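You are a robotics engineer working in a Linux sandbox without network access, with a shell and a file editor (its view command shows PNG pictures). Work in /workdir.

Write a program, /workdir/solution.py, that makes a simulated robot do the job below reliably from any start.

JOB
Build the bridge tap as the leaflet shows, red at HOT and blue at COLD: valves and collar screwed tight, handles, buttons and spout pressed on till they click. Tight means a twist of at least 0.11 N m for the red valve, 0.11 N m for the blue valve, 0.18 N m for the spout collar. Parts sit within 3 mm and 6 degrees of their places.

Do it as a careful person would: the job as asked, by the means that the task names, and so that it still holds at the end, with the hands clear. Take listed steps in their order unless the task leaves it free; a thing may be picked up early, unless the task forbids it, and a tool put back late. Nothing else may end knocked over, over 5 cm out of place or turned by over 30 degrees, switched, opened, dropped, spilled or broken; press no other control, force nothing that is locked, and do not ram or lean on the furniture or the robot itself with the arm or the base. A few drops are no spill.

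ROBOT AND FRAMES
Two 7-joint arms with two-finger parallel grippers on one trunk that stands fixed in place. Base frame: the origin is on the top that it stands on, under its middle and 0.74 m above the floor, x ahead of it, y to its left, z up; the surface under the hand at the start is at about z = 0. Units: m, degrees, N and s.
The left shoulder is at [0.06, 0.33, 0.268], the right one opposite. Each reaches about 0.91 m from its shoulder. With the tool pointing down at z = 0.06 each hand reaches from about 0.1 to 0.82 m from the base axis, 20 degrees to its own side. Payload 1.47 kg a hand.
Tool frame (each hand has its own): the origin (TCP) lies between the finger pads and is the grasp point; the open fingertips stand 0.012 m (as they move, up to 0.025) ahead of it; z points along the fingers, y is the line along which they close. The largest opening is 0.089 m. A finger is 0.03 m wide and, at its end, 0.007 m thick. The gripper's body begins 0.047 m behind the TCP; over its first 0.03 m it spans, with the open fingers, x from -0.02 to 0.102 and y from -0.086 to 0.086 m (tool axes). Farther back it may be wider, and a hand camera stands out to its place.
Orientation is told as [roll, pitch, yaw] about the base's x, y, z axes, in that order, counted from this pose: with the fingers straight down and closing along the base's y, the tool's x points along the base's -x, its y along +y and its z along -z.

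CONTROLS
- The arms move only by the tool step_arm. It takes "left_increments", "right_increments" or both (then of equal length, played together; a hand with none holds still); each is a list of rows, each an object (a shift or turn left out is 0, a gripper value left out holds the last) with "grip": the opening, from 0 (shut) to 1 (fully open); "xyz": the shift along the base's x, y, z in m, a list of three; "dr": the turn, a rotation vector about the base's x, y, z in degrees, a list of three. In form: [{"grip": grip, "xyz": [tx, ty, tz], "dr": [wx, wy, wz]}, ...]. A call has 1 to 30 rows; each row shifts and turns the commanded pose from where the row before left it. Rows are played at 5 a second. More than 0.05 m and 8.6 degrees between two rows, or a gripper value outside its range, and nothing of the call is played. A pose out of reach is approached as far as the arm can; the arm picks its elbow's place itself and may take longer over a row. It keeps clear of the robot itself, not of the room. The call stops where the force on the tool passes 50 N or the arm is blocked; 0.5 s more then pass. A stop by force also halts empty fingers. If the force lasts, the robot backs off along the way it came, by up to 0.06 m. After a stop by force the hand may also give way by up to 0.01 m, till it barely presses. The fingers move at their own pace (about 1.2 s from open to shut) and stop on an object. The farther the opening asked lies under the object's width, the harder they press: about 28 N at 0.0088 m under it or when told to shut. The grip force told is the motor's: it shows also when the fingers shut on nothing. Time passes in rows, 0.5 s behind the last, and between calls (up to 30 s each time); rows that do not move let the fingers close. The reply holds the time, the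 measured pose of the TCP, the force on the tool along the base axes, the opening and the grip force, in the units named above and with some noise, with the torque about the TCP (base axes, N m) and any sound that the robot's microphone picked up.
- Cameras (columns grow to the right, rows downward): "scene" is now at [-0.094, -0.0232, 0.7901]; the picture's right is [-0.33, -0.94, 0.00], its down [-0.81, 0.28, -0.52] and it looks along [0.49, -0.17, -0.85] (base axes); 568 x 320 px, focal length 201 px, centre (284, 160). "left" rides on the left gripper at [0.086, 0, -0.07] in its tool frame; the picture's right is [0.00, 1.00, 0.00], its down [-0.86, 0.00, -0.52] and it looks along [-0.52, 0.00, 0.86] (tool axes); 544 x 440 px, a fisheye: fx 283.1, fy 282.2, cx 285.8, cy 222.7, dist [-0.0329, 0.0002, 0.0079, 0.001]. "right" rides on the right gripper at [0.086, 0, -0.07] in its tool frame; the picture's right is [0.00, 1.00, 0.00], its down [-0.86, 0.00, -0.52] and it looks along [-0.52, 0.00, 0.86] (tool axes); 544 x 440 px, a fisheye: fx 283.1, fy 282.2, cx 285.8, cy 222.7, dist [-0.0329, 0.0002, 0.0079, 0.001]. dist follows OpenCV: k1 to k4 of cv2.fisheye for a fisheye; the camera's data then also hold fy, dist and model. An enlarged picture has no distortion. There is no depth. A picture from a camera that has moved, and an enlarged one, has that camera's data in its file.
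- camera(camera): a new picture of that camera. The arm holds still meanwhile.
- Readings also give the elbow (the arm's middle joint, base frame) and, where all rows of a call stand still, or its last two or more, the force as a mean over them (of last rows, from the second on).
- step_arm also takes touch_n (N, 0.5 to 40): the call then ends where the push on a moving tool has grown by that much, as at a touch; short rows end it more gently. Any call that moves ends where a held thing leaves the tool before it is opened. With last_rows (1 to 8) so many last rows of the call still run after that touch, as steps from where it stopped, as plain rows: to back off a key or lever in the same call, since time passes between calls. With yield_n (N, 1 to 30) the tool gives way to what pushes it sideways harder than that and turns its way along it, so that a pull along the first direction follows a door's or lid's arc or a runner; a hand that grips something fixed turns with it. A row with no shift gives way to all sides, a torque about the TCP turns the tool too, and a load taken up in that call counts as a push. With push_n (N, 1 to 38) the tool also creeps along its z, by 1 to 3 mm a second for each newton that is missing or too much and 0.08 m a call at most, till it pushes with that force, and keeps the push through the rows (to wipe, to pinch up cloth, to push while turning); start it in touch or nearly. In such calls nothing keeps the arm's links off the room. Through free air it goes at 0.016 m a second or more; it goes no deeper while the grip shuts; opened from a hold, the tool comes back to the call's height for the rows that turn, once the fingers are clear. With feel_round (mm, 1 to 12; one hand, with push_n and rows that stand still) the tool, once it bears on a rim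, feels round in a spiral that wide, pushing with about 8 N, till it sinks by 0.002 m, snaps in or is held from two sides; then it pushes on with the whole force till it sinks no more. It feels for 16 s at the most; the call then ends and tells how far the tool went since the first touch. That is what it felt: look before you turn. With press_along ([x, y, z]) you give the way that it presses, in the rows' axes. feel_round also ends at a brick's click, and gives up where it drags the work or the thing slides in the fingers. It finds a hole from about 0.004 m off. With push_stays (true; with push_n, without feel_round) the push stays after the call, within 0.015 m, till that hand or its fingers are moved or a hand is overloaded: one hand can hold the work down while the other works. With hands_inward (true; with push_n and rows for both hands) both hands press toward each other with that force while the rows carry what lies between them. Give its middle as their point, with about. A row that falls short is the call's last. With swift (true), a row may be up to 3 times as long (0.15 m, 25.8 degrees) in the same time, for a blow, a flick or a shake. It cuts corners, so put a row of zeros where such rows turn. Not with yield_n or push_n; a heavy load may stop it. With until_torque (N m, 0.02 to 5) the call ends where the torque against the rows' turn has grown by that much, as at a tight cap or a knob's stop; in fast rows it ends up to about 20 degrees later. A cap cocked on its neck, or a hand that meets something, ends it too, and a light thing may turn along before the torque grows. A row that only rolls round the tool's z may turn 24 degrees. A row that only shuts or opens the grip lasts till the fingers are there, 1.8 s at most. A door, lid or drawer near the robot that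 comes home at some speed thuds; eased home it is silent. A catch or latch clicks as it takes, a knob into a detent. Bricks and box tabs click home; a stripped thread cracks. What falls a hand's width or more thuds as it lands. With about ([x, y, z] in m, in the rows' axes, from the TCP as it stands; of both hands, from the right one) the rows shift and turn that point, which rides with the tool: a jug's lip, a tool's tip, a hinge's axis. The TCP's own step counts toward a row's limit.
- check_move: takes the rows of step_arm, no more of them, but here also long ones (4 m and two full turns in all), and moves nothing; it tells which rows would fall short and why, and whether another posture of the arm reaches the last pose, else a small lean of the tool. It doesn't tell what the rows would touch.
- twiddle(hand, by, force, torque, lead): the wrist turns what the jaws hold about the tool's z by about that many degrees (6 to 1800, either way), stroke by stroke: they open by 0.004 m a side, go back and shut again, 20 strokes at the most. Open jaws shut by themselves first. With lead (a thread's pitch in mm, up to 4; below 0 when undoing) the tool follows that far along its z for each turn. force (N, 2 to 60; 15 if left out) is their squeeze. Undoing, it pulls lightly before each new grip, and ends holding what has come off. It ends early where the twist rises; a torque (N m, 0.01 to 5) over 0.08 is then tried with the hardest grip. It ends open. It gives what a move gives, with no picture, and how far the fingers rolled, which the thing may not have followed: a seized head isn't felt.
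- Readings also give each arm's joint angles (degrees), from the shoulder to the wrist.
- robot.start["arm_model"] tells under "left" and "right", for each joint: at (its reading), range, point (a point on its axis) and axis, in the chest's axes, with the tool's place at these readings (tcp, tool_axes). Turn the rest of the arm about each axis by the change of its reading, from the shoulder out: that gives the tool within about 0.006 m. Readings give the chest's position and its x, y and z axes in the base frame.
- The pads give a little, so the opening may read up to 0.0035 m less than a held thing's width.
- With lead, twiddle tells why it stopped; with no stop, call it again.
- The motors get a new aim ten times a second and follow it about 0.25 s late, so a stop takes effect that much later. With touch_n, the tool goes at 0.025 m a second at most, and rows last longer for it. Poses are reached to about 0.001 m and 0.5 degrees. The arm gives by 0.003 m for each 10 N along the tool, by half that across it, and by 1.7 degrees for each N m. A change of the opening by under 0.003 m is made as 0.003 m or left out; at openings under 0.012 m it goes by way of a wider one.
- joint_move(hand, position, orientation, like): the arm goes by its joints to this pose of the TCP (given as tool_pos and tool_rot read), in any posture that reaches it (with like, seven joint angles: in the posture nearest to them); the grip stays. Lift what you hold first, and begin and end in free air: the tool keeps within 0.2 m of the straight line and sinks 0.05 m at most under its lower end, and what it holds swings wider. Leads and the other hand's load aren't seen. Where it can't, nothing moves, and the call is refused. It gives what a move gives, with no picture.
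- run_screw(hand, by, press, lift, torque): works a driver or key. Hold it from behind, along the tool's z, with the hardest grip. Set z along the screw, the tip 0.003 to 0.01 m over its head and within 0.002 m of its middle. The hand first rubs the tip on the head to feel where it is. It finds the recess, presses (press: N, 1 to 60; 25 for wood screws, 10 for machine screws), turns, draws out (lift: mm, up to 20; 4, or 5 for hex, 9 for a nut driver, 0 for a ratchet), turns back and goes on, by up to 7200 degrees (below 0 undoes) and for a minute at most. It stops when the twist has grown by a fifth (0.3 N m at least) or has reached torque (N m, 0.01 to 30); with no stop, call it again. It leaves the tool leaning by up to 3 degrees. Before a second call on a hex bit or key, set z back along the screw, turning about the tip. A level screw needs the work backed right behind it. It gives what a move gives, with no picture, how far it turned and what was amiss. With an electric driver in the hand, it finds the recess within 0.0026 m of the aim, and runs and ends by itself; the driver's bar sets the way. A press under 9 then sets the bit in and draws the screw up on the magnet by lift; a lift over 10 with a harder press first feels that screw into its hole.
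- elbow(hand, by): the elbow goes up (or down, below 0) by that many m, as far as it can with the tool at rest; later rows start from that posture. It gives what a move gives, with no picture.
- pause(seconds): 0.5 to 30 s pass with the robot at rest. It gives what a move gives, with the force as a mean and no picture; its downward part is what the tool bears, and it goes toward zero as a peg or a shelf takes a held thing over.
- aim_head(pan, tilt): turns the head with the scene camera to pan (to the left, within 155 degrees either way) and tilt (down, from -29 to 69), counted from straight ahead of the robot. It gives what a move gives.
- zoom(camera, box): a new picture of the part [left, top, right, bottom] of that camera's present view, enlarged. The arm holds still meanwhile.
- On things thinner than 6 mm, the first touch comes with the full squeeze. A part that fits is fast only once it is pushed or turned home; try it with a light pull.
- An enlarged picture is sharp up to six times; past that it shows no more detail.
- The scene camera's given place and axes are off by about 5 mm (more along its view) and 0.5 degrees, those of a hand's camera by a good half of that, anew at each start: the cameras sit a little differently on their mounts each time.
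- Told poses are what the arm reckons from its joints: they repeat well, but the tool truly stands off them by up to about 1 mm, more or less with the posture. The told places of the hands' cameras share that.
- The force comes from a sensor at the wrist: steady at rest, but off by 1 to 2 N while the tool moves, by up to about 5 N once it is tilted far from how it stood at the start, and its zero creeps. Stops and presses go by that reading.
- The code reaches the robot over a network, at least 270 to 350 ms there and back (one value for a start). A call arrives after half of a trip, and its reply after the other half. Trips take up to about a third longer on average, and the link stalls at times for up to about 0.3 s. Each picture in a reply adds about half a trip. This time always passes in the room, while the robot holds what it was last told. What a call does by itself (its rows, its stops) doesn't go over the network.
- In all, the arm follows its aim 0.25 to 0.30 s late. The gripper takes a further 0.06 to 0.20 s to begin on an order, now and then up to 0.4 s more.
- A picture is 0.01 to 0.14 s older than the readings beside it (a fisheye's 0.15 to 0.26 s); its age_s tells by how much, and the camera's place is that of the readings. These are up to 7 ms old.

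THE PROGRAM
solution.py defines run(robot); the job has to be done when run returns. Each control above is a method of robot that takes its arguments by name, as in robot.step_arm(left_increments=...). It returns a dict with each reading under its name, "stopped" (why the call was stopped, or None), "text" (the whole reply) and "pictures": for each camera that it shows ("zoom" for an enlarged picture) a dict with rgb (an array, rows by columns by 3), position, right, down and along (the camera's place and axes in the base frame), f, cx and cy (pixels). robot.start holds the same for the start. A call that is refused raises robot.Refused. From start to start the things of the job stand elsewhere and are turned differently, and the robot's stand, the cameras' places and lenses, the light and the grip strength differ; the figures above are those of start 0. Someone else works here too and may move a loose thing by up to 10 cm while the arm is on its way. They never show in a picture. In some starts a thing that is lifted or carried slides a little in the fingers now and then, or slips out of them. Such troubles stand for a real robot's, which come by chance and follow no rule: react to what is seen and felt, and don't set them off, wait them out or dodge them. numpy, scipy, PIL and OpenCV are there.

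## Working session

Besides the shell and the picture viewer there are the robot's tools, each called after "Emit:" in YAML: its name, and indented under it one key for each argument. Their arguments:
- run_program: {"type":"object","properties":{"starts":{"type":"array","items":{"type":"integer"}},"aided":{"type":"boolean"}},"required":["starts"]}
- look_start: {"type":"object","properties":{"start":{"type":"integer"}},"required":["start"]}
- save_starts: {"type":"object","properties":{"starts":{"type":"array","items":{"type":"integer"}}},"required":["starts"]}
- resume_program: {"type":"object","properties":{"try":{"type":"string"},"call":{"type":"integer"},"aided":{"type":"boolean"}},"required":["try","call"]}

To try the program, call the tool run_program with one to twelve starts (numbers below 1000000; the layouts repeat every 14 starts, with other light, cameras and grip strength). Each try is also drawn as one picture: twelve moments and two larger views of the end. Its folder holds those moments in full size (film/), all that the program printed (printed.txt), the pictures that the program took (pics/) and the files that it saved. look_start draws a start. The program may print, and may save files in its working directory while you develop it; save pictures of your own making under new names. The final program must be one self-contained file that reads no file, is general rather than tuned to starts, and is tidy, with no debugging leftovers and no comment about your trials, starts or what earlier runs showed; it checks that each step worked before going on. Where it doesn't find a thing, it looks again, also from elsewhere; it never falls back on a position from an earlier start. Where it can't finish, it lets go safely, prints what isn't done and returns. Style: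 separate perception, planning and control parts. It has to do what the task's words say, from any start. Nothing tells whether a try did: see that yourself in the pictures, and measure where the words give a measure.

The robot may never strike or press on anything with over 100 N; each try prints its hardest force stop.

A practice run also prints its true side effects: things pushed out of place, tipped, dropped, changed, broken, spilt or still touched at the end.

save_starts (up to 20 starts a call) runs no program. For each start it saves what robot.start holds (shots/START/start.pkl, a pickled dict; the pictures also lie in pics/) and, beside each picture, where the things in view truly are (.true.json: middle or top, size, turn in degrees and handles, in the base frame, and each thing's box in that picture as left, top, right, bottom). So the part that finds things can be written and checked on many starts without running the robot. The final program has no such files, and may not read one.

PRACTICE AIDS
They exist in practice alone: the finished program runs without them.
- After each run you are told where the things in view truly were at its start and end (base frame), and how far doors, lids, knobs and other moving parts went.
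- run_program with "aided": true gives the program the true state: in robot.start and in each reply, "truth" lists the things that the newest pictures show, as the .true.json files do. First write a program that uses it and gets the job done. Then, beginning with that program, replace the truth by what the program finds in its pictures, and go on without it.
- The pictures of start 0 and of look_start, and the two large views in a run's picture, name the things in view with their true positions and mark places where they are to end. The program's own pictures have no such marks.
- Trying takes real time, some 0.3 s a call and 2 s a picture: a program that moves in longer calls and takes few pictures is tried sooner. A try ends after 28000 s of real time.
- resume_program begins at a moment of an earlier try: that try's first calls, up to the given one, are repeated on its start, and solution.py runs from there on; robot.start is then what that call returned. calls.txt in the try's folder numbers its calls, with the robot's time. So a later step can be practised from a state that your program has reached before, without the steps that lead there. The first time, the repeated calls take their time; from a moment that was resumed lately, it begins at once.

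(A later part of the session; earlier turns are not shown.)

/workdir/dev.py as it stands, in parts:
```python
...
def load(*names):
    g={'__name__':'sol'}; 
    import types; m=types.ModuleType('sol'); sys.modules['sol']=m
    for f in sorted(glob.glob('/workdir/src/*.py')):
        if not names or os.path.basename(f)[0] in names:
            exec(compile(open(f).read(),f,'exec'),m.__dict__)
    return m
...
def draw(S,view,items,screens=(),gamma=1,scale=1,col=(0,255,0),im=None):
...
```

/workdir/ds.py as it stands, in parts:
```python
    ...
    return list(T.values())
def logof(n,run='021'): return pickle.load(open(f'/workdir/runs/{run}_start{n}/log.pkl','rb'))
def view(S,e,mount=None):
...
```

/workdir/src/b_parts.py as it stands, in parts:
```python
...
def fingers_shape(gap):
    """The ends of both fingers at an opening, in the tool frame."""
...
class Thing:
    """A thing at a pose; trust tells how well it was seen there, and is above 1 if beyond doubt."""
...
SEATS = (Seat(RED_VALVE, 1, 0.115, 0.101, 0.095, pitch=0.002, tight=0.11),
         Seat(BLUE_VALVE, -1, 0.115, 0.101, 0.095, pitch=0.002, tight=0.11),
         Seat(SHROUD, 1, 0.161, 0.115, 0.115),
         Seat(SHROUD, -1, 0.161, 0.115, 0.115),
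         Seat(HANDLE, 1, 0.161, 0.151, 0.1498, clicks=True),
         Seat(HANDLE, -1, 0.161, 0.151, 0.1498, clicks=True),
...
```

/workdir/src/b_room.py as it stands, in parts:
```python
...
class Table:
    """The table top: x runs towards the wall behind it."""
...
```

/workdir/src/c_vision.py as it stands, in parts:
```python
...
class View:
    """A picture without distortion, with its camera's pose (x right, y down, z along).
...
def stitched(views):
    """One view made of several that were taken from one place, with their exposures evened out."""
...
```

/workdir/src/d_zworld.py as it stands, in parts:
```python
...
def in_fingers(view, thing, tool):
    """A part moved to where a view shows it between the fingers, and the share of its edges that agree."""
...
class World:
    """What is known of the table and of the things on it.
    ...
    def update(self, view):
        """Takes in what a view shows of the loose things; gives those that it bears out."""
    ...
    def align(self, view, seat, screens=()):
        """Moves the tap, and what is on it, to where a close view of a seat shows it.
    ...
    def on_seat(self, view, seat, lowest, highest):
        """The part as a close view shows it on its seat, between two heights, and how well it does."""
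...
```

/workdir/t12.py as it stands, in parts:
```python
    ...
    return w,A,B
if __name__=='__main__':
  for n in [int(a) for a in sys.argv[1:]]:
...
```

```bash
cd /workdir && cut -c1-230 runs/023_start1/out.txt
```

```text
  25.9 mount [-0.6 1.3 0.2][0.1 -0.0 -0.3] 0.97
  59.1 mount [-0.3 1.7 1.0][0.0 -0.0 -0.0] 0.99
  59.1 fixtures ('[230.2 -50.3]', np.float64(-0.1), 1) [575.8 13.0]
  59.1  view (4, 5, 6, 7) 2.0s valve block 1.78, spout block 1.53, valve shroud 1.86, valve shroud 1.86, spout collar 1.76, cross handle 1.59, cross handle 1.56, nylon bush 1.66, red valve 1.61, red button 1.88, blue valve 1.58, b
  59.1  view (11, 12, 13, 14) 1.7s spout block 1.65, valve shroud 1.83, nylon bush 1.68 | missing ['swan neck spout']
  78.0  view (15, 16, 17, 18) 2.1s valve block 1.81, valve shroud 1.75, red valve 1.62, cross handle 1.51, blue valve 1.61 | missing ['swan neck spout', 'red index button']
  91.7  view (19, 20, 21, 22) 2.5s spout block 1.66, valve shroud 1.84, spout collar 1.87, valve shroud 1.83, cross handle 1.55, nylon bush 1.71, red valve 1.59, red button 1.80, blue valve 0.47, blue button 1.65 | missing ['swan 
 101.6  view 23 1.1s spout block 1.46, spout 1.58 | missing 
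 106.0  view 24 0.8s spout 1.61 | missing 
 106.0 ===== red valve at HOT call 61
 112.9  view 25 0.9s valve block 1.69, red valve 1.71, blue valve 1.63 | missing 
 112.9  plan [111.4 92.0 12.2] right direct cost 3.3 gap 39.8 lean 1/90 1.0s
 120.8  view 26 0.7s red valve 1.67 | missing 
 130.9   held 27 [-1.1 -0.1 0.9][0.5 0.1 0.1] 0.72
 130.9  picked gap 0.0275 28.2
 139.3 REFUSED joint_move was refused: it found no way there; nothing moved
 164.6 REFUSED joint_move was refused: it found no way there; nothing moved
 164.6 TROUBLE the right arm found no way ['install', 'bring', 'insert', 'carry', 'send', 'travel'] call 93
 182.8   held 28 [-0.0 -0.1 -0.2][0.4 0.1 0.1] 0.67
 187.7    stopped 104 stopped in row 8 (right hand): the force on the tool changed by as much as was asked; the commanded pose now lies on the row's line, as far along as the tool got
 187.7  release foot [351.4 -28.1 12.2] F [-0.3 -0.4  0.3]
 200.5  view 29 1.3s valve shroud 1.78, red valve 1.63, cross handle 1.57 | missing 
 200.5  plan [377.0 -4.3 12.0] right direct cost 1.8 gap 39.8 lean 15/75 1.0s
 210.9  view 30 1.3s valve shroud 0.49, red valve 1.56 | missing 
 224.7   held 31 [-0.3 -0.2 0.5][0.6 -0.9 0.1] 0.79
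 224.7  picked gap 0.0275 28.5
 236.8   held 32 [1.1 0.1 -3.5][-1.3 -0.9 0.2] 0.65
 236.8   align 32 [-2.5 1.3] -> [227.9 41.0] yaw -0.14 rise -0.0 share 0.71
 241.2   held 33 [-0.3 0.0 0.2][-0.7 0.1 0.1] 0.64
 241.2   align 33 [-0.2 -0.2] -> [227.8 40.8] yaw -0.13 rise -0.0 share 0.74
 248.4    stopped 141 stopped in row 8 (right hand): the force on the tool changed by as much as was asked; the commanded pose now lies on the row's line, as far along as the tool got
 248.4  release foot [228.6 40.8 106.6] F [ 0.1 -1.7 -0.8]
 253.2   align 34 [-0.3 0.1] -> [227.4 40.9] yaw -0.13 rise -0.0 share 0.53
 253.2   on_seat 34 [0.0 0.0 -0.6][-0.1 0.1 45.9] 0.66
 271.5   align 35 [2.8 -1.6] -> [230.3 39.3] yaw -0.13 rise -0.0 share 0.57
 271.5   on_seat 35 [0.0 -0.1 -0.2][0.1 -0.0 48.5] 0.75
 356.7  tight after 1082 M [0.03 0.02 0.54] F [-0.4 -0.5  0.1] 0.0244 left
 359.9   align 36 [-0.9 0.3] -> [229.4 39.6] yaw -0.11 rise -0.0 share 0.54
 359.9   on_seat 36 [-0.0 0.0 -0.2][-0.2 -0.1 46.4] 0.60
 359.9 ===== blue valve at COLD call 205
 368.6  view 37 0.6s blue valve 1.70 | missing ['valve block', 'cross handle']
 368.6  plan [114.8 191.8 12.0] right direct cost 2.9 gap 39.8 lean 0/90 0.8s
 387.8  view 38 1.0s valve block 0.12, blue valve 0.22 | missing ['cross handle']
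 387.8  NOT THERE gap 0.0399 0.2
 394.8  view 39 0.4s blue valve 1.67 | missing ['cross handle']
 394.8  plan [35.1 205.0 12.0] left direct cost 5.8 gap 39.8 lean 15/90 0.5s
 418.4  view 40 0.7s blue valve 1.59 | missing ['cross handle']
 431.5   held 41 [0.0 0.3 0.1][-1.3 -0.3 0.1] 0.64
 431.5  picked gap 0.0252 28.1
 435.0 REFUSED joint_move was refused: it found no way there; nothing moved
 456.0   held 42 [-0.1 -0.0 1.2][0.8 0.6 0.2] 0.66
 456.0   align 42 [1.2 -0.8] -> [230.2 -141.1] yaw -0.11 rise -0.0 share 0.50
 460.3   held 43 [0.0 0.0 -0.0][-0.2 0.0 0.1] 0.62
 460.3   align 43 [-0.2 0.1] -> [230.0 -141.1] yaw -0.11 rise 0.0 share 0.54
 466.8  release foot [230.5 -140.4 106.8] F [ 0.   0.1 -0.1]
 471.5   align 44 [-0.6 0.1] -> [229.4 -141.0] yaw -0.11 rise 0.0 share 0.59
 471.5   on_seat 44 [0.0 0.0 -0.2][0.0 0.1 20.8] 0.70
 488.1   align 45 [0.7 0.9] -> [230.1 -140.1] yaw -0.11 rise -0.0 share 0.59
 488.1   on_seat 45 [0.0 0.1 -0.3][-0.1 0.2 23.3] 0.74
 583.1  tight after 1082 M [-0.02 -0.13  0.28] F [-0.7  0.2 -0.1] 0.0239 right
 586.6   align 46 [-1.8 0.2] -> [228.3 -140.0] yaw -0.11 rise -0.0 share 0.60
 586.6   on_seat 46 [0.0 -0.1 0.5][0.1 0.1 21.9] 0.75
 586.6 ===== valve shroud at HOT call 342
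 596.5  view 47 0.7s valve shroud 1.77 | missing ['cross handle']
 596.5  plan [107.7 -186.1 15.5] left direct cost 1.5 gap 49.5 lean 0/0 4.5s
 619.5  view 48 0.6s valve shroud 1.90 | missing ['cross handle']
 632.6   held 49 [0.1 0.0 -0.1][0.0 -0.3 0.0] 0.78
 632.6  picked gap 0.0372 28.2
 639.7   held 50 [0.5 -0.0 0.8][-0.0 1.9 -0.0] 0.67
 639.7   align 50 [1.5 0.3] -> [230.1 40.3] yaw -0.11 rise -0.0 share 0.75
 643.7   held 51 [-0.1 -0.0 -0.2][-0.0 -0.6 -0.0] 0.69
 643.7   align 51 [0.0 -0.0] -> [230.2 40.3] yaw -0.12 rise -0.0 share 0.74
 652.6  release foot [230.5 39.6 115.0] F [1.5 0.8 3. ]
 657.5   align 52 [-0.2 -0.1] -> [230.0 40.2] yaw -0.12 rise -0.0 share 0.53
 657.5   on_seat 52 [-0.0 -0.1 0.8][0.4 -0.0 -0.0] 0.63
 657.5 ===== valve shroud at COLD call 384
 666.2  view 53 1.0s spout collar 1.79, valve shroud 1.80 | missing ['cross handle']
 666.2  plan [370.6 -97.9 15.5] left direct cost 1.1 gap 49.5 lean 0/0 2.2s
 677.1  view 54 0.9s valve shroud 1.86 | missing ['cross handle']
 690.4   held 55 [-0.3 0.0 -0.2][-0.0 -0.4 0.0] 0.82
 690.4  picked gap 0.0363 27.3
 698.1   held 56 [0.1 0.0 -0.1][-0.0 0.0 0.0] 0.81
 698.1   align 56 [0.1 -0.1] -> [229.7 -140.0] yaw -0.11 rise -0.0 share 0.72
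 701.3   held 57 [0.0 0.0 -0.0][-0.0 -0.1 0.0] 0.81
 701.3   align 57 [0.1 -0.1] -> [229.9 -140.1] yaw -0.10 rise -0.1 share 0.69
 710.6    stopped 417 stopped in row 20 (left hand): the force on the tool changed by as much as was asked; the commanded pose now lies on the row's line, as far along as the tool got
 710.6  release foot [229.8 -140.6 115.1] F [0.3 0.  0.7]
 715.3   align 58 [-0.0 0.3] -> [229.8 -139.8] yaw -0.10 rise -0.0 share 0.56
 715.3   on_seat 58 [0.0 -0.1 -1.3][0.3 0.0 -0.0] 0.65
 715.3 ===== cross handle at HOT call 421
 724.4  view 59 0.6s cross handle 1.59, blue button 1.79, red button 1.65 | missing ['cross handle']
 724.4  plan [378.6 110.8 11.0] left direct cost 0.5 gap 57.5 lean 0/0 0.6s
 732.8  view 60 1.1s cross handle 1.66, red button 0.52, blue button 0.47 | missing ['cross handle']
 746.9   held 61 [0.3 -0.1 -0.2][0.3 0.0 -0.2] 0.85
 746.9  picked gap 0.0441 27.1
 753.8   held 62 [0.1 -0.0 -0.1][0.1 0.0 0.1] 0.82
 753.8   align 62 [0.3 -0.9] -> [230.4 39.3] yaw -0.11 rise -0.0 share 0.57
 758.3   held 63 [0.0 -0.0 -0.0][0.1 -0.1 0.0] 0.80
 758.3   align 63 [0.0 0.0] -> [230.4 39.3] yaw -0.11 rise -0.0 share 0.52
 764.8    stopped 452 stopped in row 7 (left hand): the force on the tool changed by as much as was asked; the commanded pose now lies on the row's line, as far along as the tool got
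 772.1    stopped 453 stopped in row 3 (left hand): it sank and bears again, or is held from two sides; the commanded pose is now the measured one
 780.6    heard snap F [-3.3, 5.2, 19.8]
 785.0  release foot [230.3 39.8 149.4] F [ 2.5 -2.7  0.7]
 790.0   align 64 [-0.1 0.1] -> [230.3 39.5] yaw -0.11 rise -0.0 share 0.58
 790.0   on_seat 64 [0.0 -0.1 -0.0][0.2 0.2 0.2] 0.64
 790.0 ===== cross handle at COLD call 466
 799.9  view 65 0.7s red button 1.72, blue button 1.65 | missing ['cross handle']
 812.3  view (66, 67, 68, 69) 1.4s valve block 1.75, blue button 1.79, red button 1.81, cross handle 1.49 | missing 
 820.6  view 70 0.4s valve block 0.60, cross handle 1.59 | missing 
 820.6  plan [225.0 371.2 11.0] right direct cost 1.7 gap 57.5 lean 15/15 0.4s
 839.5  view 71 0.5s  | missing ['cross handle']
 839.5  NOT THERE gap 0.0571 0.0
 846.7  view 72 0.6s valve block 1.85, cross handle 1.49, blue button 1.76 | missing 
 851.1  view 73 0.5s valve block 1.67, cross handle 1.63 | missing 
 851.1  plan [223.6 371.2 11.0] right direct cost 1.2 gap 57.5 lean 15/15 0.6s
 860.6  view 74 0.5s  | missing ['cross handle']
 860.6  NOT THERE gap 0.0575 0.0
 874.8  view (75, 76, 77, 78) 1.4s spout block 1.53, spout 1.56, spout collar 1.79, nylon bush 1.70, red button 1.70 | missing ['cross handle']
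 890.2  view (79, 80, 81, 82) 1.5s valve block 1.77, cross handle 1.58, blue button 0.44, spout collar 0.17 | missing 
 899.8  view 83 0.4s cross handle 1.63 | missing 
 899.8  plan [223.3 371.5 11.0] right direct cost 1.3 gap 57.5 lean 15/15 0.4s
 910.3  view 84 0.5s cross handle 1.68 | missing 
 923.9   held 85 [0.6 -0.0 0.1][0.0 0.5 -0.2] 0.92
 923.9  picked gap 0.0443 26.7
 934.1   held 86 [-0.1 0.0 0.0][0.1 -0.1 0.0] 0.88
 934.1   align 86 [-0.6 1.9] -> [229.4 -138.7] yaw -0.11 rise -0.0 share 0.53
 938.6   held 87 [-0.0 -0.0 0.0][-0.0 0.1 0.0] 0.88
 938.6   align 87 [-0.2 -1.0] -> [229.1 -139.6] yaw -0.12 rise 0.0 share 0.51
 954.7    heard snap F [-2.2, -3.5, 23.4]
 962.2  release foot [229.3 -139.5 148.6] F [0.2 2.4 1.5]
 967.0   align 88 [0.0 1.1] -> [229.1 -138.6] yaw -0.12 rise -0.0 share 0.68
 967.0   on_seat 88 [-0.2 -0.1 -0.6][0.4 -0.2 -0.1] 0.63
 967.0 ===== red index button at HOT call 575
 972.7  view 89 0.4s  | missing 
 976.5  view 90 0.6s red button 1.77 | missing 
 976.5  plan [297.6 43.7 7.8] right direct cost 2.4 gap 31.0 lean 15/15 1.0s
 985.6  view 91 0.6s blue button 1.82, red button 1.70 | missing 
 998.5   held 92 [-0.5 -0.0 1.6][0.0 -1.5 0.0] 0.64
 998.5  picked gap 0.0189 28.1
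1005.1   held 93 [-0.4 0.1 0.1][-0.0 -1.9 -0.0] 0.83
1005.1   align 93 [-1.6 -0.4] -> [228.0 41.1] yaw -0.12 rise 0.0 share 0.71
1009.2   held 94 [-0.4 -0.0 0.4][-0.0 3.2 0.0] 0.57
1009.2   align 94 [0.1 -0.2] -> [228.0 40.9] yaw -0.13 rise -0.0 share 0.74
1015.5    stopped 609 stopped in row 6 (right hand): the force on the tool changed by as much as was asked; the commanded pose now lies on the row's line, as far along as the tool got
1021.5    heard snap F [-4.6, -3.6, 9.1]
1024.5  release foot [226.2 40.0 165.1] F [ 0.2  3.  -1.4]
1029.1   align 95 [-0.3 0.1] -> [227.7 41.0] yaw -0.14 rise 0.0 share 0.73
1029.1   on_seat 95 [-0.0 -0.1 -0.9][0.1 -0.0 -0.0] 0.86
1029.1 ===== blue index button at COLD call 619
1036.9  view 96 0.4s valve block 1.78, blue button 1.75 | missing 
1036.9  plan [288.3 94.5 7.8] right direct cost 1.3 gap 31.0 lean 0/0 0.6s
1046.9  view 97 0.4s blue button 1.87 | missing 
1059.8   held 98 [-0.6 -0.1 1.3][0.0 -1.4 0.0] 0.71
1059.8  picked gap 0.0189 27.7
1068.5   held 99 [0.1 0.1 -0.0][0.1 0.4 -0.0] 0.69
1068.5   align 99 [1.6 0.3] -> [228.9 -138.7] yaw -0.11 rise -0.0 share 0.66
1072.6   held 100 [-1.7 0.0 1.2][0.0 -1.9 -0.0] 0.63
1072.6   align 100 [-0.2 -0.1] -> [228.7 -138.8] yaw -0.09 rise -0.0 share 0.64
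1110.2  release foot [227.0 -139.6 165.5] F [2.2 2.1 0.3]
1115.1   align 101 [-0.2 0.1] -> [228.5 -138.7] yaw -0.08 rise -0.0 share 0.67
1115.1   on_seat 101 [-0.0 -0.2 -1.2][0.4 -0.1 0.0] 0.85
1120.0   align 102 [0.3 0.1] -> [228.8 -138.6] yaw -0.09 rise 0.0 share 0.67
1120.0   on_seat 102 [-0.0 -0.1 -1.1][0.2 -0.1 0.0] 0.83
1124.1    stopped 681 stopped in row 5 (right hand): the force on the tool changed by as much as was asked; the commanded pose now lies on the row's line, as far along as the tool got
1133.1    heard snap F [-3.1, -5.6, 21.1]
1139.1   align 103 [-0.1 0.2] -> [228.7 -138.4] yaw -0.08 rise 0.0 share 0.54
1139.1   on_seat 103 [-0.0 -0.1 -0.6][0.3 0.1 0.0] 0.83
1139.1 ===== nylon bush call 692
1145.5  view 104 0.3s nylon bush 1.76 | missing 
1145.5  plan [534.9 -323.0 12.5] right direct cost 0.8 gap 42.0 lean 0/0 1.1s
1153.4  view 105 0.5s nylon bush 1.71 | missing 
1166.2   held 106 [-0.3 -0.1 1.5][0.1 -0.3 -0.0] 0.82
1166.2  picked gap 0.03 27.8
1175.1   held 107 [-0.1 -0.0 -0.0][0.0 -0.2 -0.0] 0.79
1175.1   align 107 [0.2 0.0] -> [229.1 -49.1] yaw -0.08 rise 0.0 share 0.43
1180.2   held 108 [0.0 0.0 0.1][0.0 0.1 0.0] 0.78
1180.2   align 108 [0.9 1.6] -> [230.0 -47.5] yaw -0.08 rise 0.0 share 0.47
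1186.5    stopped 725 stopped in row 6 (right hand): the force on the tool changed by as much as was asked; the commanded pose now lies on the row's line, as far along as the tool got
1190.2    stopped 726 stopped in row 3 (right hand): it sank and bears again, or is held from two sides; the commanded pose is now the measured one
1191.6    stopped 727 stopped in row 2 (right hand): the force on the tool changed by as much as was asked; the commanded pose now lies on the row's line, as far along as the tool got
1199.1    stopped 728 stopped in row 3 (right hand): it sank and bears again, or is held from two sides; the commanded pose is now the measured one
1200.5    stopped 729 stopped in row 2 (right hand): the force on the tool changed by as much as was asked; the commanded pose now lies on the row's line, as far along as the tool got
1200.5 TROUBLE the nylon bush did not go in ['install', 'bring', 'insert'] call 729
1212.2   held 109 [0.1 0.0 0.1][0.0 0.3 0.0] 0.84
1217.5  release foot [395.0 -145.9 -1.3] F [-0.5  0.1 -0.3]
1228.4  view 110 0.6s spout collar 1.80, nylon bush 1.74 | missing 
1228.4  plan [395.4 -146.1 12.5] right direct cost 0.6 gap 42.0 lean 0/0 1.5s
1237.0  view 111 0.6s nylon bush 1.70 | missing 
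1249.8   held 112 [-1.2 -0.1 2.2][-0.0 -0.5 -0.0] 0.72
1249.8  picked gap 0.03 28.0
1256.5   held 113 [0.4 0.0 -0.3][0.0 0.2 0.0] 0.75
1256.5   align 113 [0.0 0.0] -> [230.0 -47.5] yaw -0.08 rise 0.0 share 0.31
1256.5 TROUBLE the tap was not made out ['install', 'bring', 'insert', 'aim'] call 765
1268.5   held 114 [0.1 0.1 -0.1][0.0 -0.1 0.0] 0.82
1273.2  release foot [414.9 -144.6 -0.6] F [-0.1 -0.4 -0.7]
1284.1  view 115 0.6s spout collar 1.78, nylon bush 1.75 | missing 
1284.1  plan [414.6 -145.4 12.5] right direct cost 0.6 gap 42.0 lean 0/0 1.5s
1292.4  view 116 0.4s nylon bush 1.69 | missing 
1302.0   held 117 [-1.2 -0.1 2.2][0.0 -0.5 -0.0] 0.71
1302.0  picked gap 0.03 28.0
1308.8   held 118 [0.4 -0.0 -0.3][0.0 0.1 0.0] 0.75
1308.8   align 118 [0.0 0.0] -> [230.0 -47.5] yaw -0.08 rise 0.0 share 0.20
1308.8 TROUBLE the tap was not made out ['install', 'bring', 'insert', 'aim'] call 798
1320.8   held 119 [0.0 0.0 -2.9][0.1 -0.2 0.0] 0.83
1325.3  release foot [414.9 -144.6 -1.4] F [-0.4 -0.5  0.4]
1336.3  view 120 0.5s spout collar 1.83, nylon bush 1.74 | missing 
1336.3  plan [415.4 -146.0 12.5] right direct cost 0.7 gap 42.0 lean 0/0 1.3s
1344.6  view 121 0.5s nylon bush 1.69 | missing 
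1357.5   held 122 [-0.4 -0.0 1.4][0.1 -0.4 -0.0] 0.82
1357.5  picked gap 0.0288 28.0
1364.1   held 123 [-0.0 -0.0 -0.0][0.0 -0.0 -0.0] 0.77
1364.1   align 123 [0.0 0.0] -> [230.0 -47.5] yaw -0.08 rise 0.0 share 0.32
1364.1 TROUBLE the tap was not made out ['install', 'bring', 'insert', 'aim'] call 834
1376.2   held 124 [-0.0 0.0 0.1][-0.0 -0.0 0.0] 0.83
1380.8  release foot [414.5 -144.8 -1.4] F [-0.5 -0.4  0.5]
1392.6  view 125 0.4s spout collar 1.80, nylon bush 1.74 | missing 
1392.6  plan [414.3 -145.8 12.6] right direct cost 0.7 gap 42.0 lean 0/0 1.3s
1401.5  view 126 0.3s nylon bush 1.67 | missing 
1414.0   held 127 [-1.6 -0.1 1.5][0.0 -0.4 -0.0] 0.79
1414.0  picked gap 0.0296 27.7
1421.0   held 128 [0.2 -0.0 -0.1][0.0 0.0 -0.0] 0.77
1421.0   align 128 [0.0 0.0] -> [230.0 -47.5] yaw -0.08 rise 0.0 share 0.31
1421.0 TROUBLE the tap was not made out ['install', 'bring', 'insert', 'aim'] call 870
1432.0   held 129 [0.0 0.0 -0.0][0.0 0.0 0.0] 0.84
1436.6  release foot [414.8 -144.2 -1.4] F [ 0.  -0.5 -0.6]
1447.5  view 130 0.5s spout collar 1.78, nylon bush 1.77 | missing 
1447.5  plan [414.3 -145.0 12.5] right direct cost 0.6 gap 42.0 lean 0/0 1.4s
1456.0  view 131 0.5s nylon bush 1.69 | missing 
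1469.8   held 132 [-1.4 -0.1 1.7][-0.0 -0.4 -0.0] 0.86
1469.8  picked gap 0.0288 27.7
1476.3   held 133 [0.1 0.0 -0.1][0.0 0.0 0.0] 0.78
1476.3   align 133 [0.0 0.0] -> [230.0 -47.5] yaw -0.08 rise 0.0 share 0.29
1476.3 TROUBLE the tap was not made out ['install', 'bring', 'insert', 'aim'] call 906
1487.0   held 134 [-0.0 -0.0 0.0][-0.0 -0.0 -0.0] 0.85
1491.5  release foot [414.9 -145.3 -1.4] F [-0.4 -0.4 -0.7]
1506.5 END troubles 7
```

```bash
cd /workdir && cut -c1-230 runs/023_start4/out.txt | head -70
```

```text
  27.0 mount [-0.9 -0.0 3.0][-0.0 -0.0 0.1] 0.96
  60.8 mount [0.9 1.6 3.5][-0.1 -0.0 -0.0] 0.93
  60.8 fixtures ('[231.6 -50.3]', np.float64(-0.0), 1) [543.0 -71.1]
  60.8  view (4, 5, 6, 7) 1.8s spout block 1.65, valve block 1.77, spout 0.46, spout collar 1.84, valve shroud 1.82, valve shroud 1.77, cross handle 1.54, red button 1.89, cross handle 1.53, red valve 1.60, blue button 1.83, blue 
  60.8  view (11, 12, 13, 14) 0.9s spout 1.61, valve shroud 1.81, valve shroud 1.72, red button 1.83, nylon bush 1.69 | missing 
  60.8 ===== red valve at HOT call 41
  79.9  view 15 0.9s valve block 1.89, red valve 1.68 | missing 
  79.9  plan [120.9 173.2 12.1] right direct cost 3.4 gap 39.8 lean 0/90 1.1s
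  87.2  view 16 1.1s red valve 1.73 | missing 
 100.8   held 17 [0.1 0.0 0.5][0.3 -0.4 0.0] 0.74
 100.8  picked gap 0.0276 27.6
 124.5   held 18 [0.1 0.0 0.2][0.0 0.4 0.1] 0.71
 124.5   align 18 [-0.5 -2.1] -> [231.1 37.6] yaw -0.02 rise 0.0 share 0.65
 129.7   held 19 [-0.0 -0.0 -0.0][0.1 -0.1 0.0] 0.71
 129.7   align 19 [0.2 -0.1] -> [231.3 37.4] yaw -0.03 rise 0.0 share 0.59
 136.2    stopped 78 stopped in row 8 (right hand): the force on the tool changed by as much as was asked; the commanded pose now lies on the row's line, as far along as the tool got
 156.7  release foot [229.9 39.1 105.8] F [-1.  -0.5  2.9]
 161.5   align 20 [0.2 0.0] -> [231.5 37.5] yaw -0.03 rise 0.0 share 0.48
 161.5   on_seat 20 [0.0 0.0 -5.1][-0.2 0.1 -4.9] 0.27
 161.5 TROUBLE the red valve at HOT is not on its seat ['install', 'bring', 'insert', 'check'] call 85
 190.1  view 21 1.8s valve block 1.83, cross handle 1.58, blue valve 1.55, blue button 0.52, valve shroud 0.17 | missing ['red valve']
 198.4  view (22, 23, 24, 25) 2.6s valve block 1.77, cross handle 1.55, blue valve 1.64, cross handle 1.54, red button 1.80, blue button 1.75 | missing ['red valve']
 216.4  view (26, 27, 28, 29) 3.5s valve block 1.71, cross handle 1.54, cross handle 1.54, blue valve 1.54, blue button 1.74, red button 1.67, nylon bush 0.51, valve shroud 0.25, red button 0.20 | missing ['red valve']
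 228.1  view 30 0.6s valve shroud 1.86, nylon bush 1.85 | missing ['red valve', 'red index button']
 243.8  view (31, 32, 33, 34) 1.8s spout 1.73, valve shroud 1.82, spout collar 1.76, valve shroud 1.69, red button 1.68, nylon bush 1.60 | missing ['red valve']
 261.0  view 35 0.5s  | missing ['red valve']
 272.4  view (36, 37, 38, 39) 2.1s valve block 1.76, cross handle 1.57, cross handle 1.59, blue valve 1.65, blue button 1.68, valve shroud 0.23 | missing ['red valve']
 292.7  view (40, 41, 42, 43) 1.1s spout block 1.42, spout 1.66 | missing ['red valve']
 308.7  view 44 0.5s  | missing ['red valve']
 320.1  view (45, 46, 47, 48) 1.5s blue button 1.77, valve shroud 0.26, valve shroud 0.24, spout collar 0.10 | missing ['red valve']
 331.0  view (49, 50, 51, 52) 2.0s valve block 1.69, blue valve 1.65, cross handle 1.55, cross handle 1.54, blue button 1.74 | missing ['red valve']
 342.6  view 53 0.4s  | missing ['red valve']
 346.6  view 54 0.6s cross handle 0.43, blue button 1.80 | missing ['red valve']
 354.3  view (55, 56, 57, 58) 1.4s valve shroud 1.85, spout collar 1.78, valve shroud 1.82, nylon bush 1.87, red button 1.89 | missing ['red valve']
 354.3 TROUBLE the red valve was not found ['install', 'bring', 'locate'] call 192
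 368.9  view 59 1.6s cross handle 1.60, cross handle 1.57, valve shroud 0.13 | missing ['red valve']
 385.4  view (60, 61, 62, 63) 2.2s valve block 1.76, cross handle 1.59, cross handle 1.57, red button 1.81, blue valve 1.56, blue button 1.78, nylon bush 1.71, valve shroud 0.23 | missing ['red valve']
 413.1  view 64 1.5s valve block 1.85, blue valve 1.64, cross handle 1.58, cross handle 1.55, blue button 1.78 | missing ['red valve']
 422.8  view 65 0.4s  | missing ['red valve']
 447.0  view (66, 67, 68, 69) 1.4s spout 1.59, valve shroud 1.81, valve shroud 1.68, red button 1.85, nylon bush 1.62 | missing ['red valve']
 456.6  view (70, 71, 72, 73) 2.2s spout block 1.61, valve shroud 1.83, spout collar 1.76, valve shroud 0.64, nylon bush 1.70, blue button 1.69, red button 0.12 | missing ['red valve']
 468.1  view 74 0.9s valve shroud 1.78, nylon bush 1.70, valve shroud 0.27 | missing ['red valve']
 489.4  view (75, 76, 77, 78) 1.7s valve shroud 0.18 | missing ['red valve']
 496.0  view 79 1.2s cross handle 1.60 | missing ['red valve']
 503.8  view 80 1.3s nylon bush 1.81 | missing ['red valve']
 525.5  view (81, 82, 83, 84) 1.8s spout block 1.66 | missing ['red valve']
 541.6  view (85, 86, 87, 88) 1.4s valve shroud 1.86, nylon bush 1.71, blue valve 1.41 | missing ['red valve']
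 560.0  view (89, 90, 91, 92) 1.8s blue button 1.78, valve shroud 0.29, valve shroud 0.24 | missing ['red valve']
 574.5  view (93, 94, 95, 96) 1.6s spout block 1.60, valve shroud 1.85, spout collar 1.71 | missing ['red valve']
 574.5 TROUBLE the red valve was not found ['install', 'bring', 'locate'] call 310
 594.3  view 97 0.4s  | missing ['red valve']
 606.1  view (98, 99, 100, 101) 2.2s spout block 1.67, spout 1.71, valve shroud 1.83, spout collar 1.83, valve shroud 1.69, red valve 0.21 | missing 
 615.8  view 102 1.5s valve block 1.84, red button 1.89, blue button 1.83, blue valve 1.63, red button 0.19 | missing ['red valve']
 620.4  view 103 1.0s valve block 1.84, cross handle 1.52, blue button 1.82 | missing ['red valve']
 626.0  view (104, 105, 106, 107) 2.6s valve block 1.76, valve shroud 1.78, spout collar 1.71, cross handle 1.52, blue valve 1.64, blue button 1.79, nylon bush 1.74, red button 1.81 | missing ['red valve']
 634.9  view (108, 109, 110, 111) 2.3s valve block 1.72, cross handle 1.59, cross handle 1.58, blue valve 1.53, blue button 1.75, red button 1.69 | missing ['red valve']
 649.7  view (112, 113, 114, 115) 1.0s spout 1.58, valve shroud 1.84, spout collar 0.62 | missing ['red valve']
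 660.7  view (116, 117, 118, 119) 2.4s valve block 1.78, valve shroud 1.82, nylon bush 1.87, cross handle 1.57, blue valve 1.64, cross handle 1.56, red button 1.89, blue button 1.80, red valve 0.10 | missing 
 679.9  view 120 1.0s spout block 0.59, valve shroud 1.85, spout collar 1.84, valve shroud 0.65 | missing ['red valve']
 687.0  view (121, 122, 123, 124) 2.0s valve block 1.74, spout collar 1.79, cross handle 1.57, cross handle 1.54, blue valve 1.60, red button 1.86, blue button 1.83, nylon bush 1.74, red button 0.27 | missing ['red valve']
 693.9  view 125 0.5s valve shroud 1.86, nylon bush 1.75 | missing ['red valve']
 700.4  view 126 0.8s spout 1.61 | missing ['red valve']
 712.5  view (127, 128, 129, 130) 2.6s valve block 1.70, cross handle 1.58, cross handle 1.58, blue valve 1.51, blue button 1.80, red button 1.69 | missing ['red valve']
 712.5 TROUBLE the red valve was not found ['install', 'bring', 'locate'] call 393
 724.2  view 131 1.0s valve block 1.85, blue valve 1.70, cross handle 0.41, blue button 1.82 | missing ['red valve']
 732.3  view (132, 133, 134, 135) 1.7s spout block 1.54, spout 1.62, valve shroud 1.85, spout collar 1.88, valve shroud 1.74, blue button 1.81, nylon bush 1.77, red button 0.64 | missing ['red valve']
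 740.2  view 136 1.1s blue button 1.82, red button 1.86, red button 0.12 | missing ['red valve']
 746.2  view 137 0.6s nylon bush 1.80 | missing ['red valve']
 756.8  view (138, 139, 140, 141) 2.3s valve block 1.80, cross handle 1.55, cross handle 1.52, blue valve 1.61, red button 1.71, blue button 1.75 | missing ['red valve']
 780.2  view (142, 143, 144, 145) 1.6s spout block 1.42, spout 1.66 | missing ['red valve']
```

View /workdir/runs/023_start1/film.png

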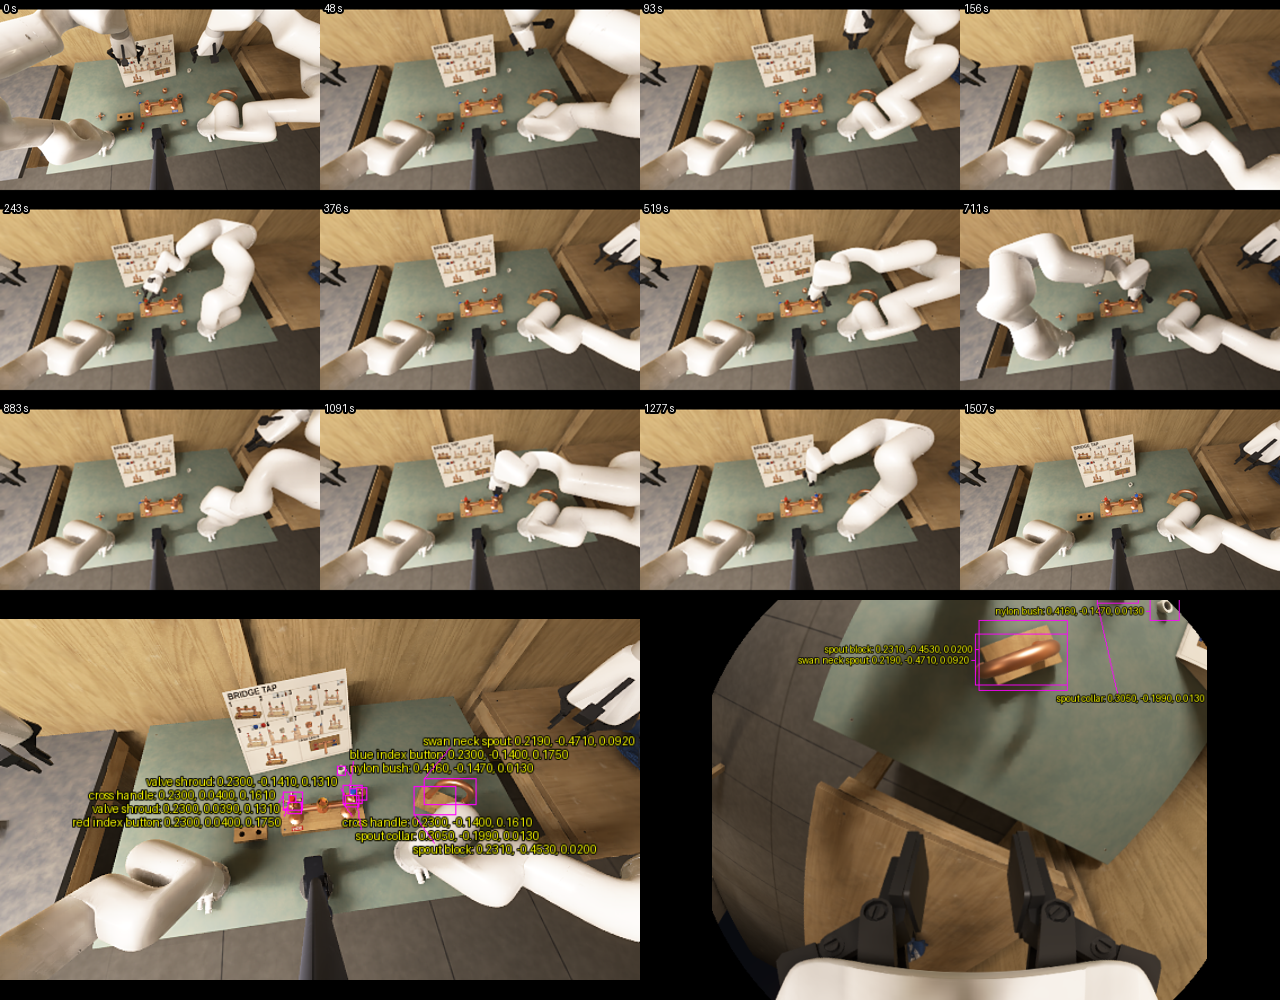

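```bash
cd /workdir && cat dev.py; ls runs/023_start4 runs/023_start4/pics | head -30; sed -n 70,86p runs/023_start4/moves.txt | cut -c1-260; grep -n "^7[0-9] \|^8[0-6] " runs/023_start4/moves.txt | cut -c1-300
```

```text
import glob,pickle,numpy as np,cv2,sys,os
def load(*names):
    g={'__name__':'sol'}; 
    import types; m=types.ModuleType('sol'); sys.modules['sol']=m
    for f in sorted(glob.glob('/workdir/src/*.py')):
        if not names or os.path.basename(f)[0] in names:
            exec(compile(open(f).read(),f,'exec'),m.__dict__)
    return m
def told(p):
    T=np.eye(4);R=np.column_stack([p['right'],p['down'],p['along']]);u,_,v=np.linalg.svd(R);T[:3,:3]=u@v;T[:3,3]=p['position'];return T
from scipy.spatial.transform import Rotation as Rot
def tool(st,h):
    T=np.eye(4);T[:3,:3]=Rot.from_euler('xyz',st[h+'_tool_rot'],degrees=True).as_matrix()@np.diag([-1.,1,-1]);T[:3,3]=st[h+'_tool_pos'];return T
def draw(S,view,items,screens=(),gamma=1,scale=1,col=(0,255,0),im=None):
    if im is None:
        im=(255*np.clip(view.rgb[...,::-1]/255.,0,1)**gamma).astype(np.uint8).copy()
        if scale!=1: im=cv2.resize(im,None,fx=scale,fy=scale,interpolation=cv2.INTER_CUBIC)
    for it in items:
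        px=it if isinstance(it,np.ndarray) else S.Trace(view,it[0],it[1],screens,most=1500).pixels(it[1])
        for u in px: cv2.circle(im,tuple((((u+0.5)*scale-0.5)*16).astype(int)),8,col,-1,cv2.LINE_AA,4)
    return im
runs/023_start4:
calls.txt
film
film.png
log.pkl
moves.txt
out.txt
pics
printed.txt
solution.py

runs/023_start4/pics:
000_left.json
000_left.png
000_right.json
000_right.png
000_scene.json
000_scene.png
013_zoom.json
013_zoom.png
016_zoom.json
016_zoom.png
020_zoom.json
020_zoom.png
021_zoom.json
021_zoom.png
022_zoom.json
022_zoom.png
023_zoom.json
023_zoom.png
90 175.0 join r [ 29. -83.  88.  71. -17. 116.  69.]  | [-0.3242, -0.1023, 0.3872] [121.9, 75.8, -37.8] F [-0.3, -0.9, 0.4] M [-0.08, 0.19, 0.23] 0.0164 0.1 [ 30. -84.  86.  71. -16. 116.  68.]  
91 177.7 join r [ 46. -82.  50.  86.   2. 122.  75.]  | [-0.2085, -0.2239, 0.4939] [-30.5, 59.2, 169.1] F [0.3, -0.3, 0.1] M [-0.02, 0.09, 0.13] 0.0164 0.1 [ 66. -42.  80.  84. -22. 130. 114.]  
92 179.8 join r [ 63. -82.  13. 102.  21. 127.  80.]  | [-0.0972, -0.3182, 0.5217] [-28.4, 9.7, -176.6] F [0.2, -0.2, 0.2] M [0.01, -0.01, 0.03] 0.0164 0.0 [118. -61.  28. 104.  -1. 118. 129.]  
93 183.0 join r [ 45. -48.  20. 103.  19. 112.  23.]  | [0.0251, -0.0955, 0.5188] [-5.5, 9.3, -134.5] F [0.2, -0.3, 0.2] M [0.04, 0.0, 0.01] 0.0164 0.0 [ 44. -48.  20. 102.  19. 112.  22.]  
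94 185.2 join r [ 27. -15.  27. 103.  17.  96. -34.]  | [0.2139, 0.0231, 0.3901] [-12.3, 0.5, -92.3] F [-0.1, -0.1, 0.5] M [0.02, -0.03, -0.01] 0.0164 0.1 [ 28. -14.  26. 103.  17.  96. -34.]  
95 187.3 join r [  9.  19.  34. 104.  15.  81. -91.]  | [0.3503, 0.0274, 0.1936] [-22.5, 23.6, -55.0] F [0.1, -0.5, 0.3] M [0.07, -0.03, -0.04] 0.0164 0.1 [ 10.  19.  34. 104.  15.  81. -91.]  
96 189.1 join r [  21.   25.   44.   99.   11.   76. -120.]  | [0.2359, 0.1395, 0.1953] [-0.1, 30.9, 0.1] F [-0.2, -0.3, 0.4] M [0.05, -0.06, -0.03] 0.0164 0.0 [  21.   26.   44.   99.   10.   76. -120.]  
97 190.1 step r (1, {})  | [0.236, 0.1395, 0.1957] [-0.1, 30.9, -0.1] F [0.1, -0.2, 0.3] M [0.04, -0.02, -0.02] 0.0164 0.0 [  21.   26.   44.   99.   11.   76. -120.]  
99 194.7 step r (1, {'grip': 0.1802})  | [0.236, 0.1395, 0.1957] [-0.1, 30.9, -0.1] F [-0.1, -0.2, 0.1] M [0.03, -0.03, -0.02] 0.0164 0.1 [  21.   26.   44.   99.   11.   76. -120.]  
100 197.3 join r [ 17.   2.  41.  98.  18.  54. -39.]  | [0.3311, 0.1933, 0.3956] [-0.1, 31.0, -90.2] F [0.1, -0.3, 0.0] M [0.03, -0.04, 0.01] 0.0164 0.0 [ 20.   2.  38.  98.  18.  54. -39.]  
101 198.4 step r (1, {})  | [0.3309, 0.1933, 0.3952] [-0.1, 31.0, -90.1] F [-0.1, -0.2, -0.1] M [0.04, -0.06, -0.01] 0.0164 0.2 [ 20.   2.  38.  98.  18.  54. -39.]  
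106 207.9 join r [ 23. -19.  12. 103.  -1.  75. -70.]  | [0.4194, -0.0643, 0.4672] [20.8, 2.4, -74.3] F [-0.1, -0.4, 0.0] M [0.05, -0.02, 0.03] 0.0164 0.0 [ 23. -19.  13. 103.  -1.  75. -69.]  
107 209.6 join r [  26.  -41.  -13.  109.  -19.   96. -100.]  | [0.3607, -0.3692, 0.5045] [14.3, -12.0, -71.3] F [-0.1, -0.2, 0.2] M [0.01, 0.03, 0.01] 0.0164 0.0 [  26.  -41.  -13.  109.  -19.   95. -100.]  
108 211.5 join r [  29.  -62.  -39.  114.  -38.  116. -131.]  | [0.2098, -0.5891, 0.4] [0.2, 0.0, -59.8] F [-0.2, -0.2, 0.2] M [0.03, -0.04, 0.0] 0.0164 0.0 [  30.  -63.  -39.  114.  -38.  116. -130.]  
109 213.3 step r (1, {})  | [0.21, -0.5896, 0.4002] [0.1, -0.1, -59.8] F [0.0, -0.2, 0.4] M [0.03, 0.0, -0.01] 0.0164 0.1 [  30.  -62.  -39.  114.  -39.  116. -130.]  
110 215.4 join l [ 28. -42. -43. 118.   4.  99. -96.]  | [0.3287, 0.4078, 0.3953] [-0.2, 31.0, 89.7] F [0.0, -0.1, 0.1] M [0.02, 0.0, 0.0] 0.0155 0.0 [ 28. -42. -43. 118.   4.  99. -96.]  
111 216.4 step l (1, {})  | [0.3285, 0.4082, 0.3956] [-0.3, 31.0, 89.6] F [-0.1, -0.1, 0.1] M [0.0, 0.0, 0.0] 0.0155 0.1 [ 28. -42. -43. 118.   4.  99. -96.]  
53:71 127.5 step r (2, {'xyz': [-0.0001, -0.0009, -0.0055], 'dr': [0.1347, 0.2769, 0.0007]})  | [0.2143, 0.0474, 0.1514] [114.7, 90.0, -95.6] F [-0.1, -0.2, -0.2] M [-0.02, 0.3, 0.16] 0.0276 27.8 [-17. -96. 102. 113.   8.  79.  99.]  
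54:72 128.6 step r (1, {'xyz': [0.0001, -0.0, 0.0004], 'dr': [0.013, 0.0114, 0.0013]})  | [0.2146, 0.0482, 0.1526] [117.0, 90.0, -93.4] F [-0.2, -0.4, -0.2] M [-0.02, 0.29, 0.2] 0.0276 28.1 [-17. -96. 102. 113.   8.  79.  98.]  
55:73 129.7 step r (1, {'xyz': [-0.0002, -0.0008, -0.0008], 'dr': [0.013, 0.0114, 0.1013]})  | [0.2143, 0.0473, 0.1514] [119.7, 89.9, -90.7] F [-0.1, -0.1, -0.3] M [-0.03, 0.29, 0.14] 0.0276 27.8 [-17. -96. 102. 113.   8.  79.  99.]  
56:75 131.5 step r (1, {'xyz': [0.0003, -0.0, 0.0004], 'dr': [0.0626, -0.0503, -0.0]})  | [0.2144, 0.0473, 0.1526] [-62.9, 89.7, 86.8] F [-0.4, -0.3, -0.3] M [-0.03, 0.28, 0.2] 0.0276 28.0 [-17. -96. 102. 113.   9.  79.  99.]  
57:76 132.6 step r (1, {'xyz': [0.0002, -0.0, -0.0008], 'dr': [-0.3369, -0.0321, -0.1002]})  | [0.2155, 0.0471, 0.151] [108.1, 89.9, -102.3] F [-0.2, -0.1, -0.3] M [-0.02, 0.28, 0.15] 0.0276 28.1 [-17. -96. 102. 113.   8.  79.  99.]  
58:77 133.6 step r (1, {'xyz': [-0.0009, 0.0002, 0.0008], 'dr': [0.0603, -0.0704, -0.0]})  | [0.2144, 0.0474, 0.1518] [97.8, 90.0, -112.5] F [-0.4, -0.2, -0.4] M [-0.03, 0.28, 0.19] 0.0276 27.6 [-17. -96. 102. 113.   8.  79.  98.]  
59:78 136.2 step r (8, {'xyz': [0.0, 0.0, -0.0027], 'dr': [0.0, 0.0, 0.0]}) {'touch_n': 4} | [0.2132, 0.0489, 0.1348] [51.8, 90.0, -158.3] F [1.2, 2.3, -1.1] M [0.02, 0.24, 0.22] 0.0276 28.6 [-18. -97. 103. 112.  10.  79. 100.]  stopped in row 8 (right hand): the force on the tool changed by as much
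60:79 154.1 step r (3, {}) {'push_n': 8, 'feel_round': 4} | [0.2137, 0.0503, 0.1302] [168.3, 89.0, -46.0] F [-2.4, -2.5, 8.9] M [0.01, 0.18, 0.14] 0.0276 28.2 [-22. -98. 103. 107.   9.  84. 100.]  
61:80 155.2 step r (1, {'xyz': [0.0, 0.0, -0.0002], 'dr': [0.0, 0.0, 0.0]}) {'touch_n': 4} | [0.2137, 0.0504, 0.1302] [168.2, 89.0, -46.1] F [-2.5, -2.6, 9.2] M [0.02, 0.21, 0.17] 0.0276 27.7 [-22. -98. 103. 107.   9.  84. 100.]  
62:81 156.7 step r (3, {'xyz': [-0.0003, -0.0003, 0.0029]})  | [0.2137, 0.0503, 0.1303] [167.1, 89.1, -47.2] F [-1.0, -0.5, 2.9] M [-0.01, 0.25, 0.21] 0.0276 28.0 [-22. -98. 103. 107.   9.  84. 100.]  
63:82 158.1 step r (1, {'grip': 0.4482})  | [0.214, 0.0493, 0.1301] [172.2, 89.0, -42.3] F [-1.6, -2.3, 2.8] M [-0.06, 0.22, 0.14] 0.0397 0.1 [-22. -98. 103. 107.   9.  84. 100.]  
64:83 160.3 step r (6, {'xyz': [-0.0024, 0.0017, 0.0029], 'dr': [0.0, 0.0, 0.0]}) {'touch_n': 7} | [0.1995, 0.0611, 0.1463] [168.7, 89.1, -45.7] F [-0.1, -0.5, 0.1] M [-0.06, 0.25, 0.18] 0.0403 0.0 [-22. -96. 102. 104.   8.  87.  99.]  
65:84 161.5 step r (2, {'xyz': [-0.0073, 0.005, 0.0088], 'dr': [0.0, 0.0, 0.0]})  | [0.1844, 0.0707, 0.164] [165.2, 89.1, -49.1] F [-0.1, -0.2, 0.1] M [-0.05, 0.27, 0.16] 0.0403 0.1 [-22. -95. 100. 102.   6.  90.  98.]  
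66:86 164.0 step l (5, {})  | [0.2099, 0.5899, 0.3999] [0.0, 0.1, 60.3] F [-0.1, -0.6, 0.2] M [0.09, -0.01, -0.01] 0.0155 0.1 [  32.  -64.  -39.  113.  -40.  118. -128.]  
```

```bash
cd /workdir && cat > rp.py <<'EOF'
"""offline replay of a run's views"""
import glob,pickle,numpy as np,cv2,sys,os,re
from PIL import Image
from dev import *
S=load()
KINDS={k.name:k for k in S.BLOCKS+S.PARTS+(S.TAP,S.LEAFLET)}
class Run:
    def __init__(s,name):
        s.dir=sorted(glob.glob('/workdir/runs/*%s'%name))[-1] if not os.path.isdir('/workdir/runs/'+name) else '/workdir/runs/'+name
        d=pickle.load(open(s.dir+'/log.pkl','rb')); s.meta={v['id']:v for v in d['views']}; s.events=d['events']
        s.pics=sorted(glob.glob(s.dir+'/pics/*_zoom.png'),key=lambda f:int(os.path.basename(f).split('_')[0]))
    def rgb(s,i):
        f=s.dir+'/v%03d.jpg'%i
        return np.array(Image.open(f if os.path.exists(f) else s.pics[i-1]).convert('RGB'))
    def view(s,i):
        if isinstance(i,tuple): return S.stitched([s.view(k) for k in i])
        m=s.meta[i]
        v=S.View(dict(rgb=s.rgb(i),f=m['f'],cx=m['cx'],cy=m['cy']),m['camera'],m['body'],[(S.fingers_shape(m['gap']),m['tool'])]); v.id=i
        return v
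    def event(s,kind,view):
        return next(e for e in s.events if e['kind']==kind and (e['view']==view or isinstance(e['view'],tuple) and view in e['view']))
def thing(p): return S.Thing(KINDS[p[0]],p[1].copy(),p[2])
def world(d):
    w=S.World(S.Table(d['table'][0],*(2*d['table'][1]))); w.tap=d['tap'] and thing(d['tap']); w.leaflet=d['leaflet'] and thing(d['leaflet']); w.hot=d['hot']
    w.loose=[thing(p) for p in d['loose']]; w.mounted={S.SEATS[k]:thing(p) for k,p in d['mounted'].items()}; w.fallen={KINDS[n] for n in d['fallen']}
    return w
def montage(ims,cols,out='m.png',size=544):
    ims=[cv2.resize(i,(size,size),interpolation=cv2.INTER_AREA) if i.shape[:2]!=(size,size) else i for i in ims]
    while len(ims)%cols: ims.append(np.zeros_like(ims[0]))
    cv2.imwrite(out,np.vstack([np.hstack(ims[k:k+cols]) for k in range(0,len(ims),cols)]))
def show(r,i,overlay=True):
    ev=[e for e in r.events if e['view']==i or isinstance(e['view'],tuple) and i in e['view']]
    v=r.view(ev[0]['view'] if ev else i); im=draw(S,v,[],gamma=0.8); held=[]
    for e in ev if overlay else []:
        if e['kind']=='held':
            t,sh=S.in_fingers(v,thing(e['thing']),v.screens[0][1]); held=[t.screen]; draw(S,v,[t.screen],col=(255,255,0),im=im)
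        if e['kind']=='align':
            w=world(e['world']); seat=S.SEATS[e['seat']]; sc=[(seat.kind.shape,p) for p in e['screens']]
            w.align(v,seat,sc); draw(S,v,[t.screen for t in w.built],[t.screen for t in w.things]+sc,im=im)
        if e['kind']=='on_seat':
            w=world(e['world']); t,s=w.on_seat(v,S.SEATS[e['seat']],e['low'],e['high']); draw(S,v,[t.screen],[x.screen for x in w.built],col=(255,0,255),im=im)
        if e['kind']=='update':
            w=world(e['world']); draw(S,v,[t.screen for t in w.loose],col=(0,0,255),im=im); won=w.update(v); draw(S,v,[t.screen for t in won+w.fixed],im=im)
    cv2.putText(im,str(i),(5,20),0,0.7,(0,255,255),2)
    return im
if __name__=='__main__':
    a=sys.argv[1:]; plain='-p' in a; a=[x for x in a if x!='-p']; ims=[]
    for x in a:
        if not x.isdigit(): r=Run(x)
        else: ims.append(show(r,int(x),not plain))
    montage(ims,min(3,len(ims)) if len(ims)!=4 else 2)
EOF
export OMP_NUM_THREADS=1 OPENBLAS_NUM_THREADS=1; ls runs/023_start4/pics/*zoom.png | wc -l; python3 rp.py 023_start4 17 18 19 20 023_start1 33 34; du -sh runs; df -h . | tail -1
```

```text
212
960M	runs
/dev/vda        252G  2.4G   79G   3% /
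```

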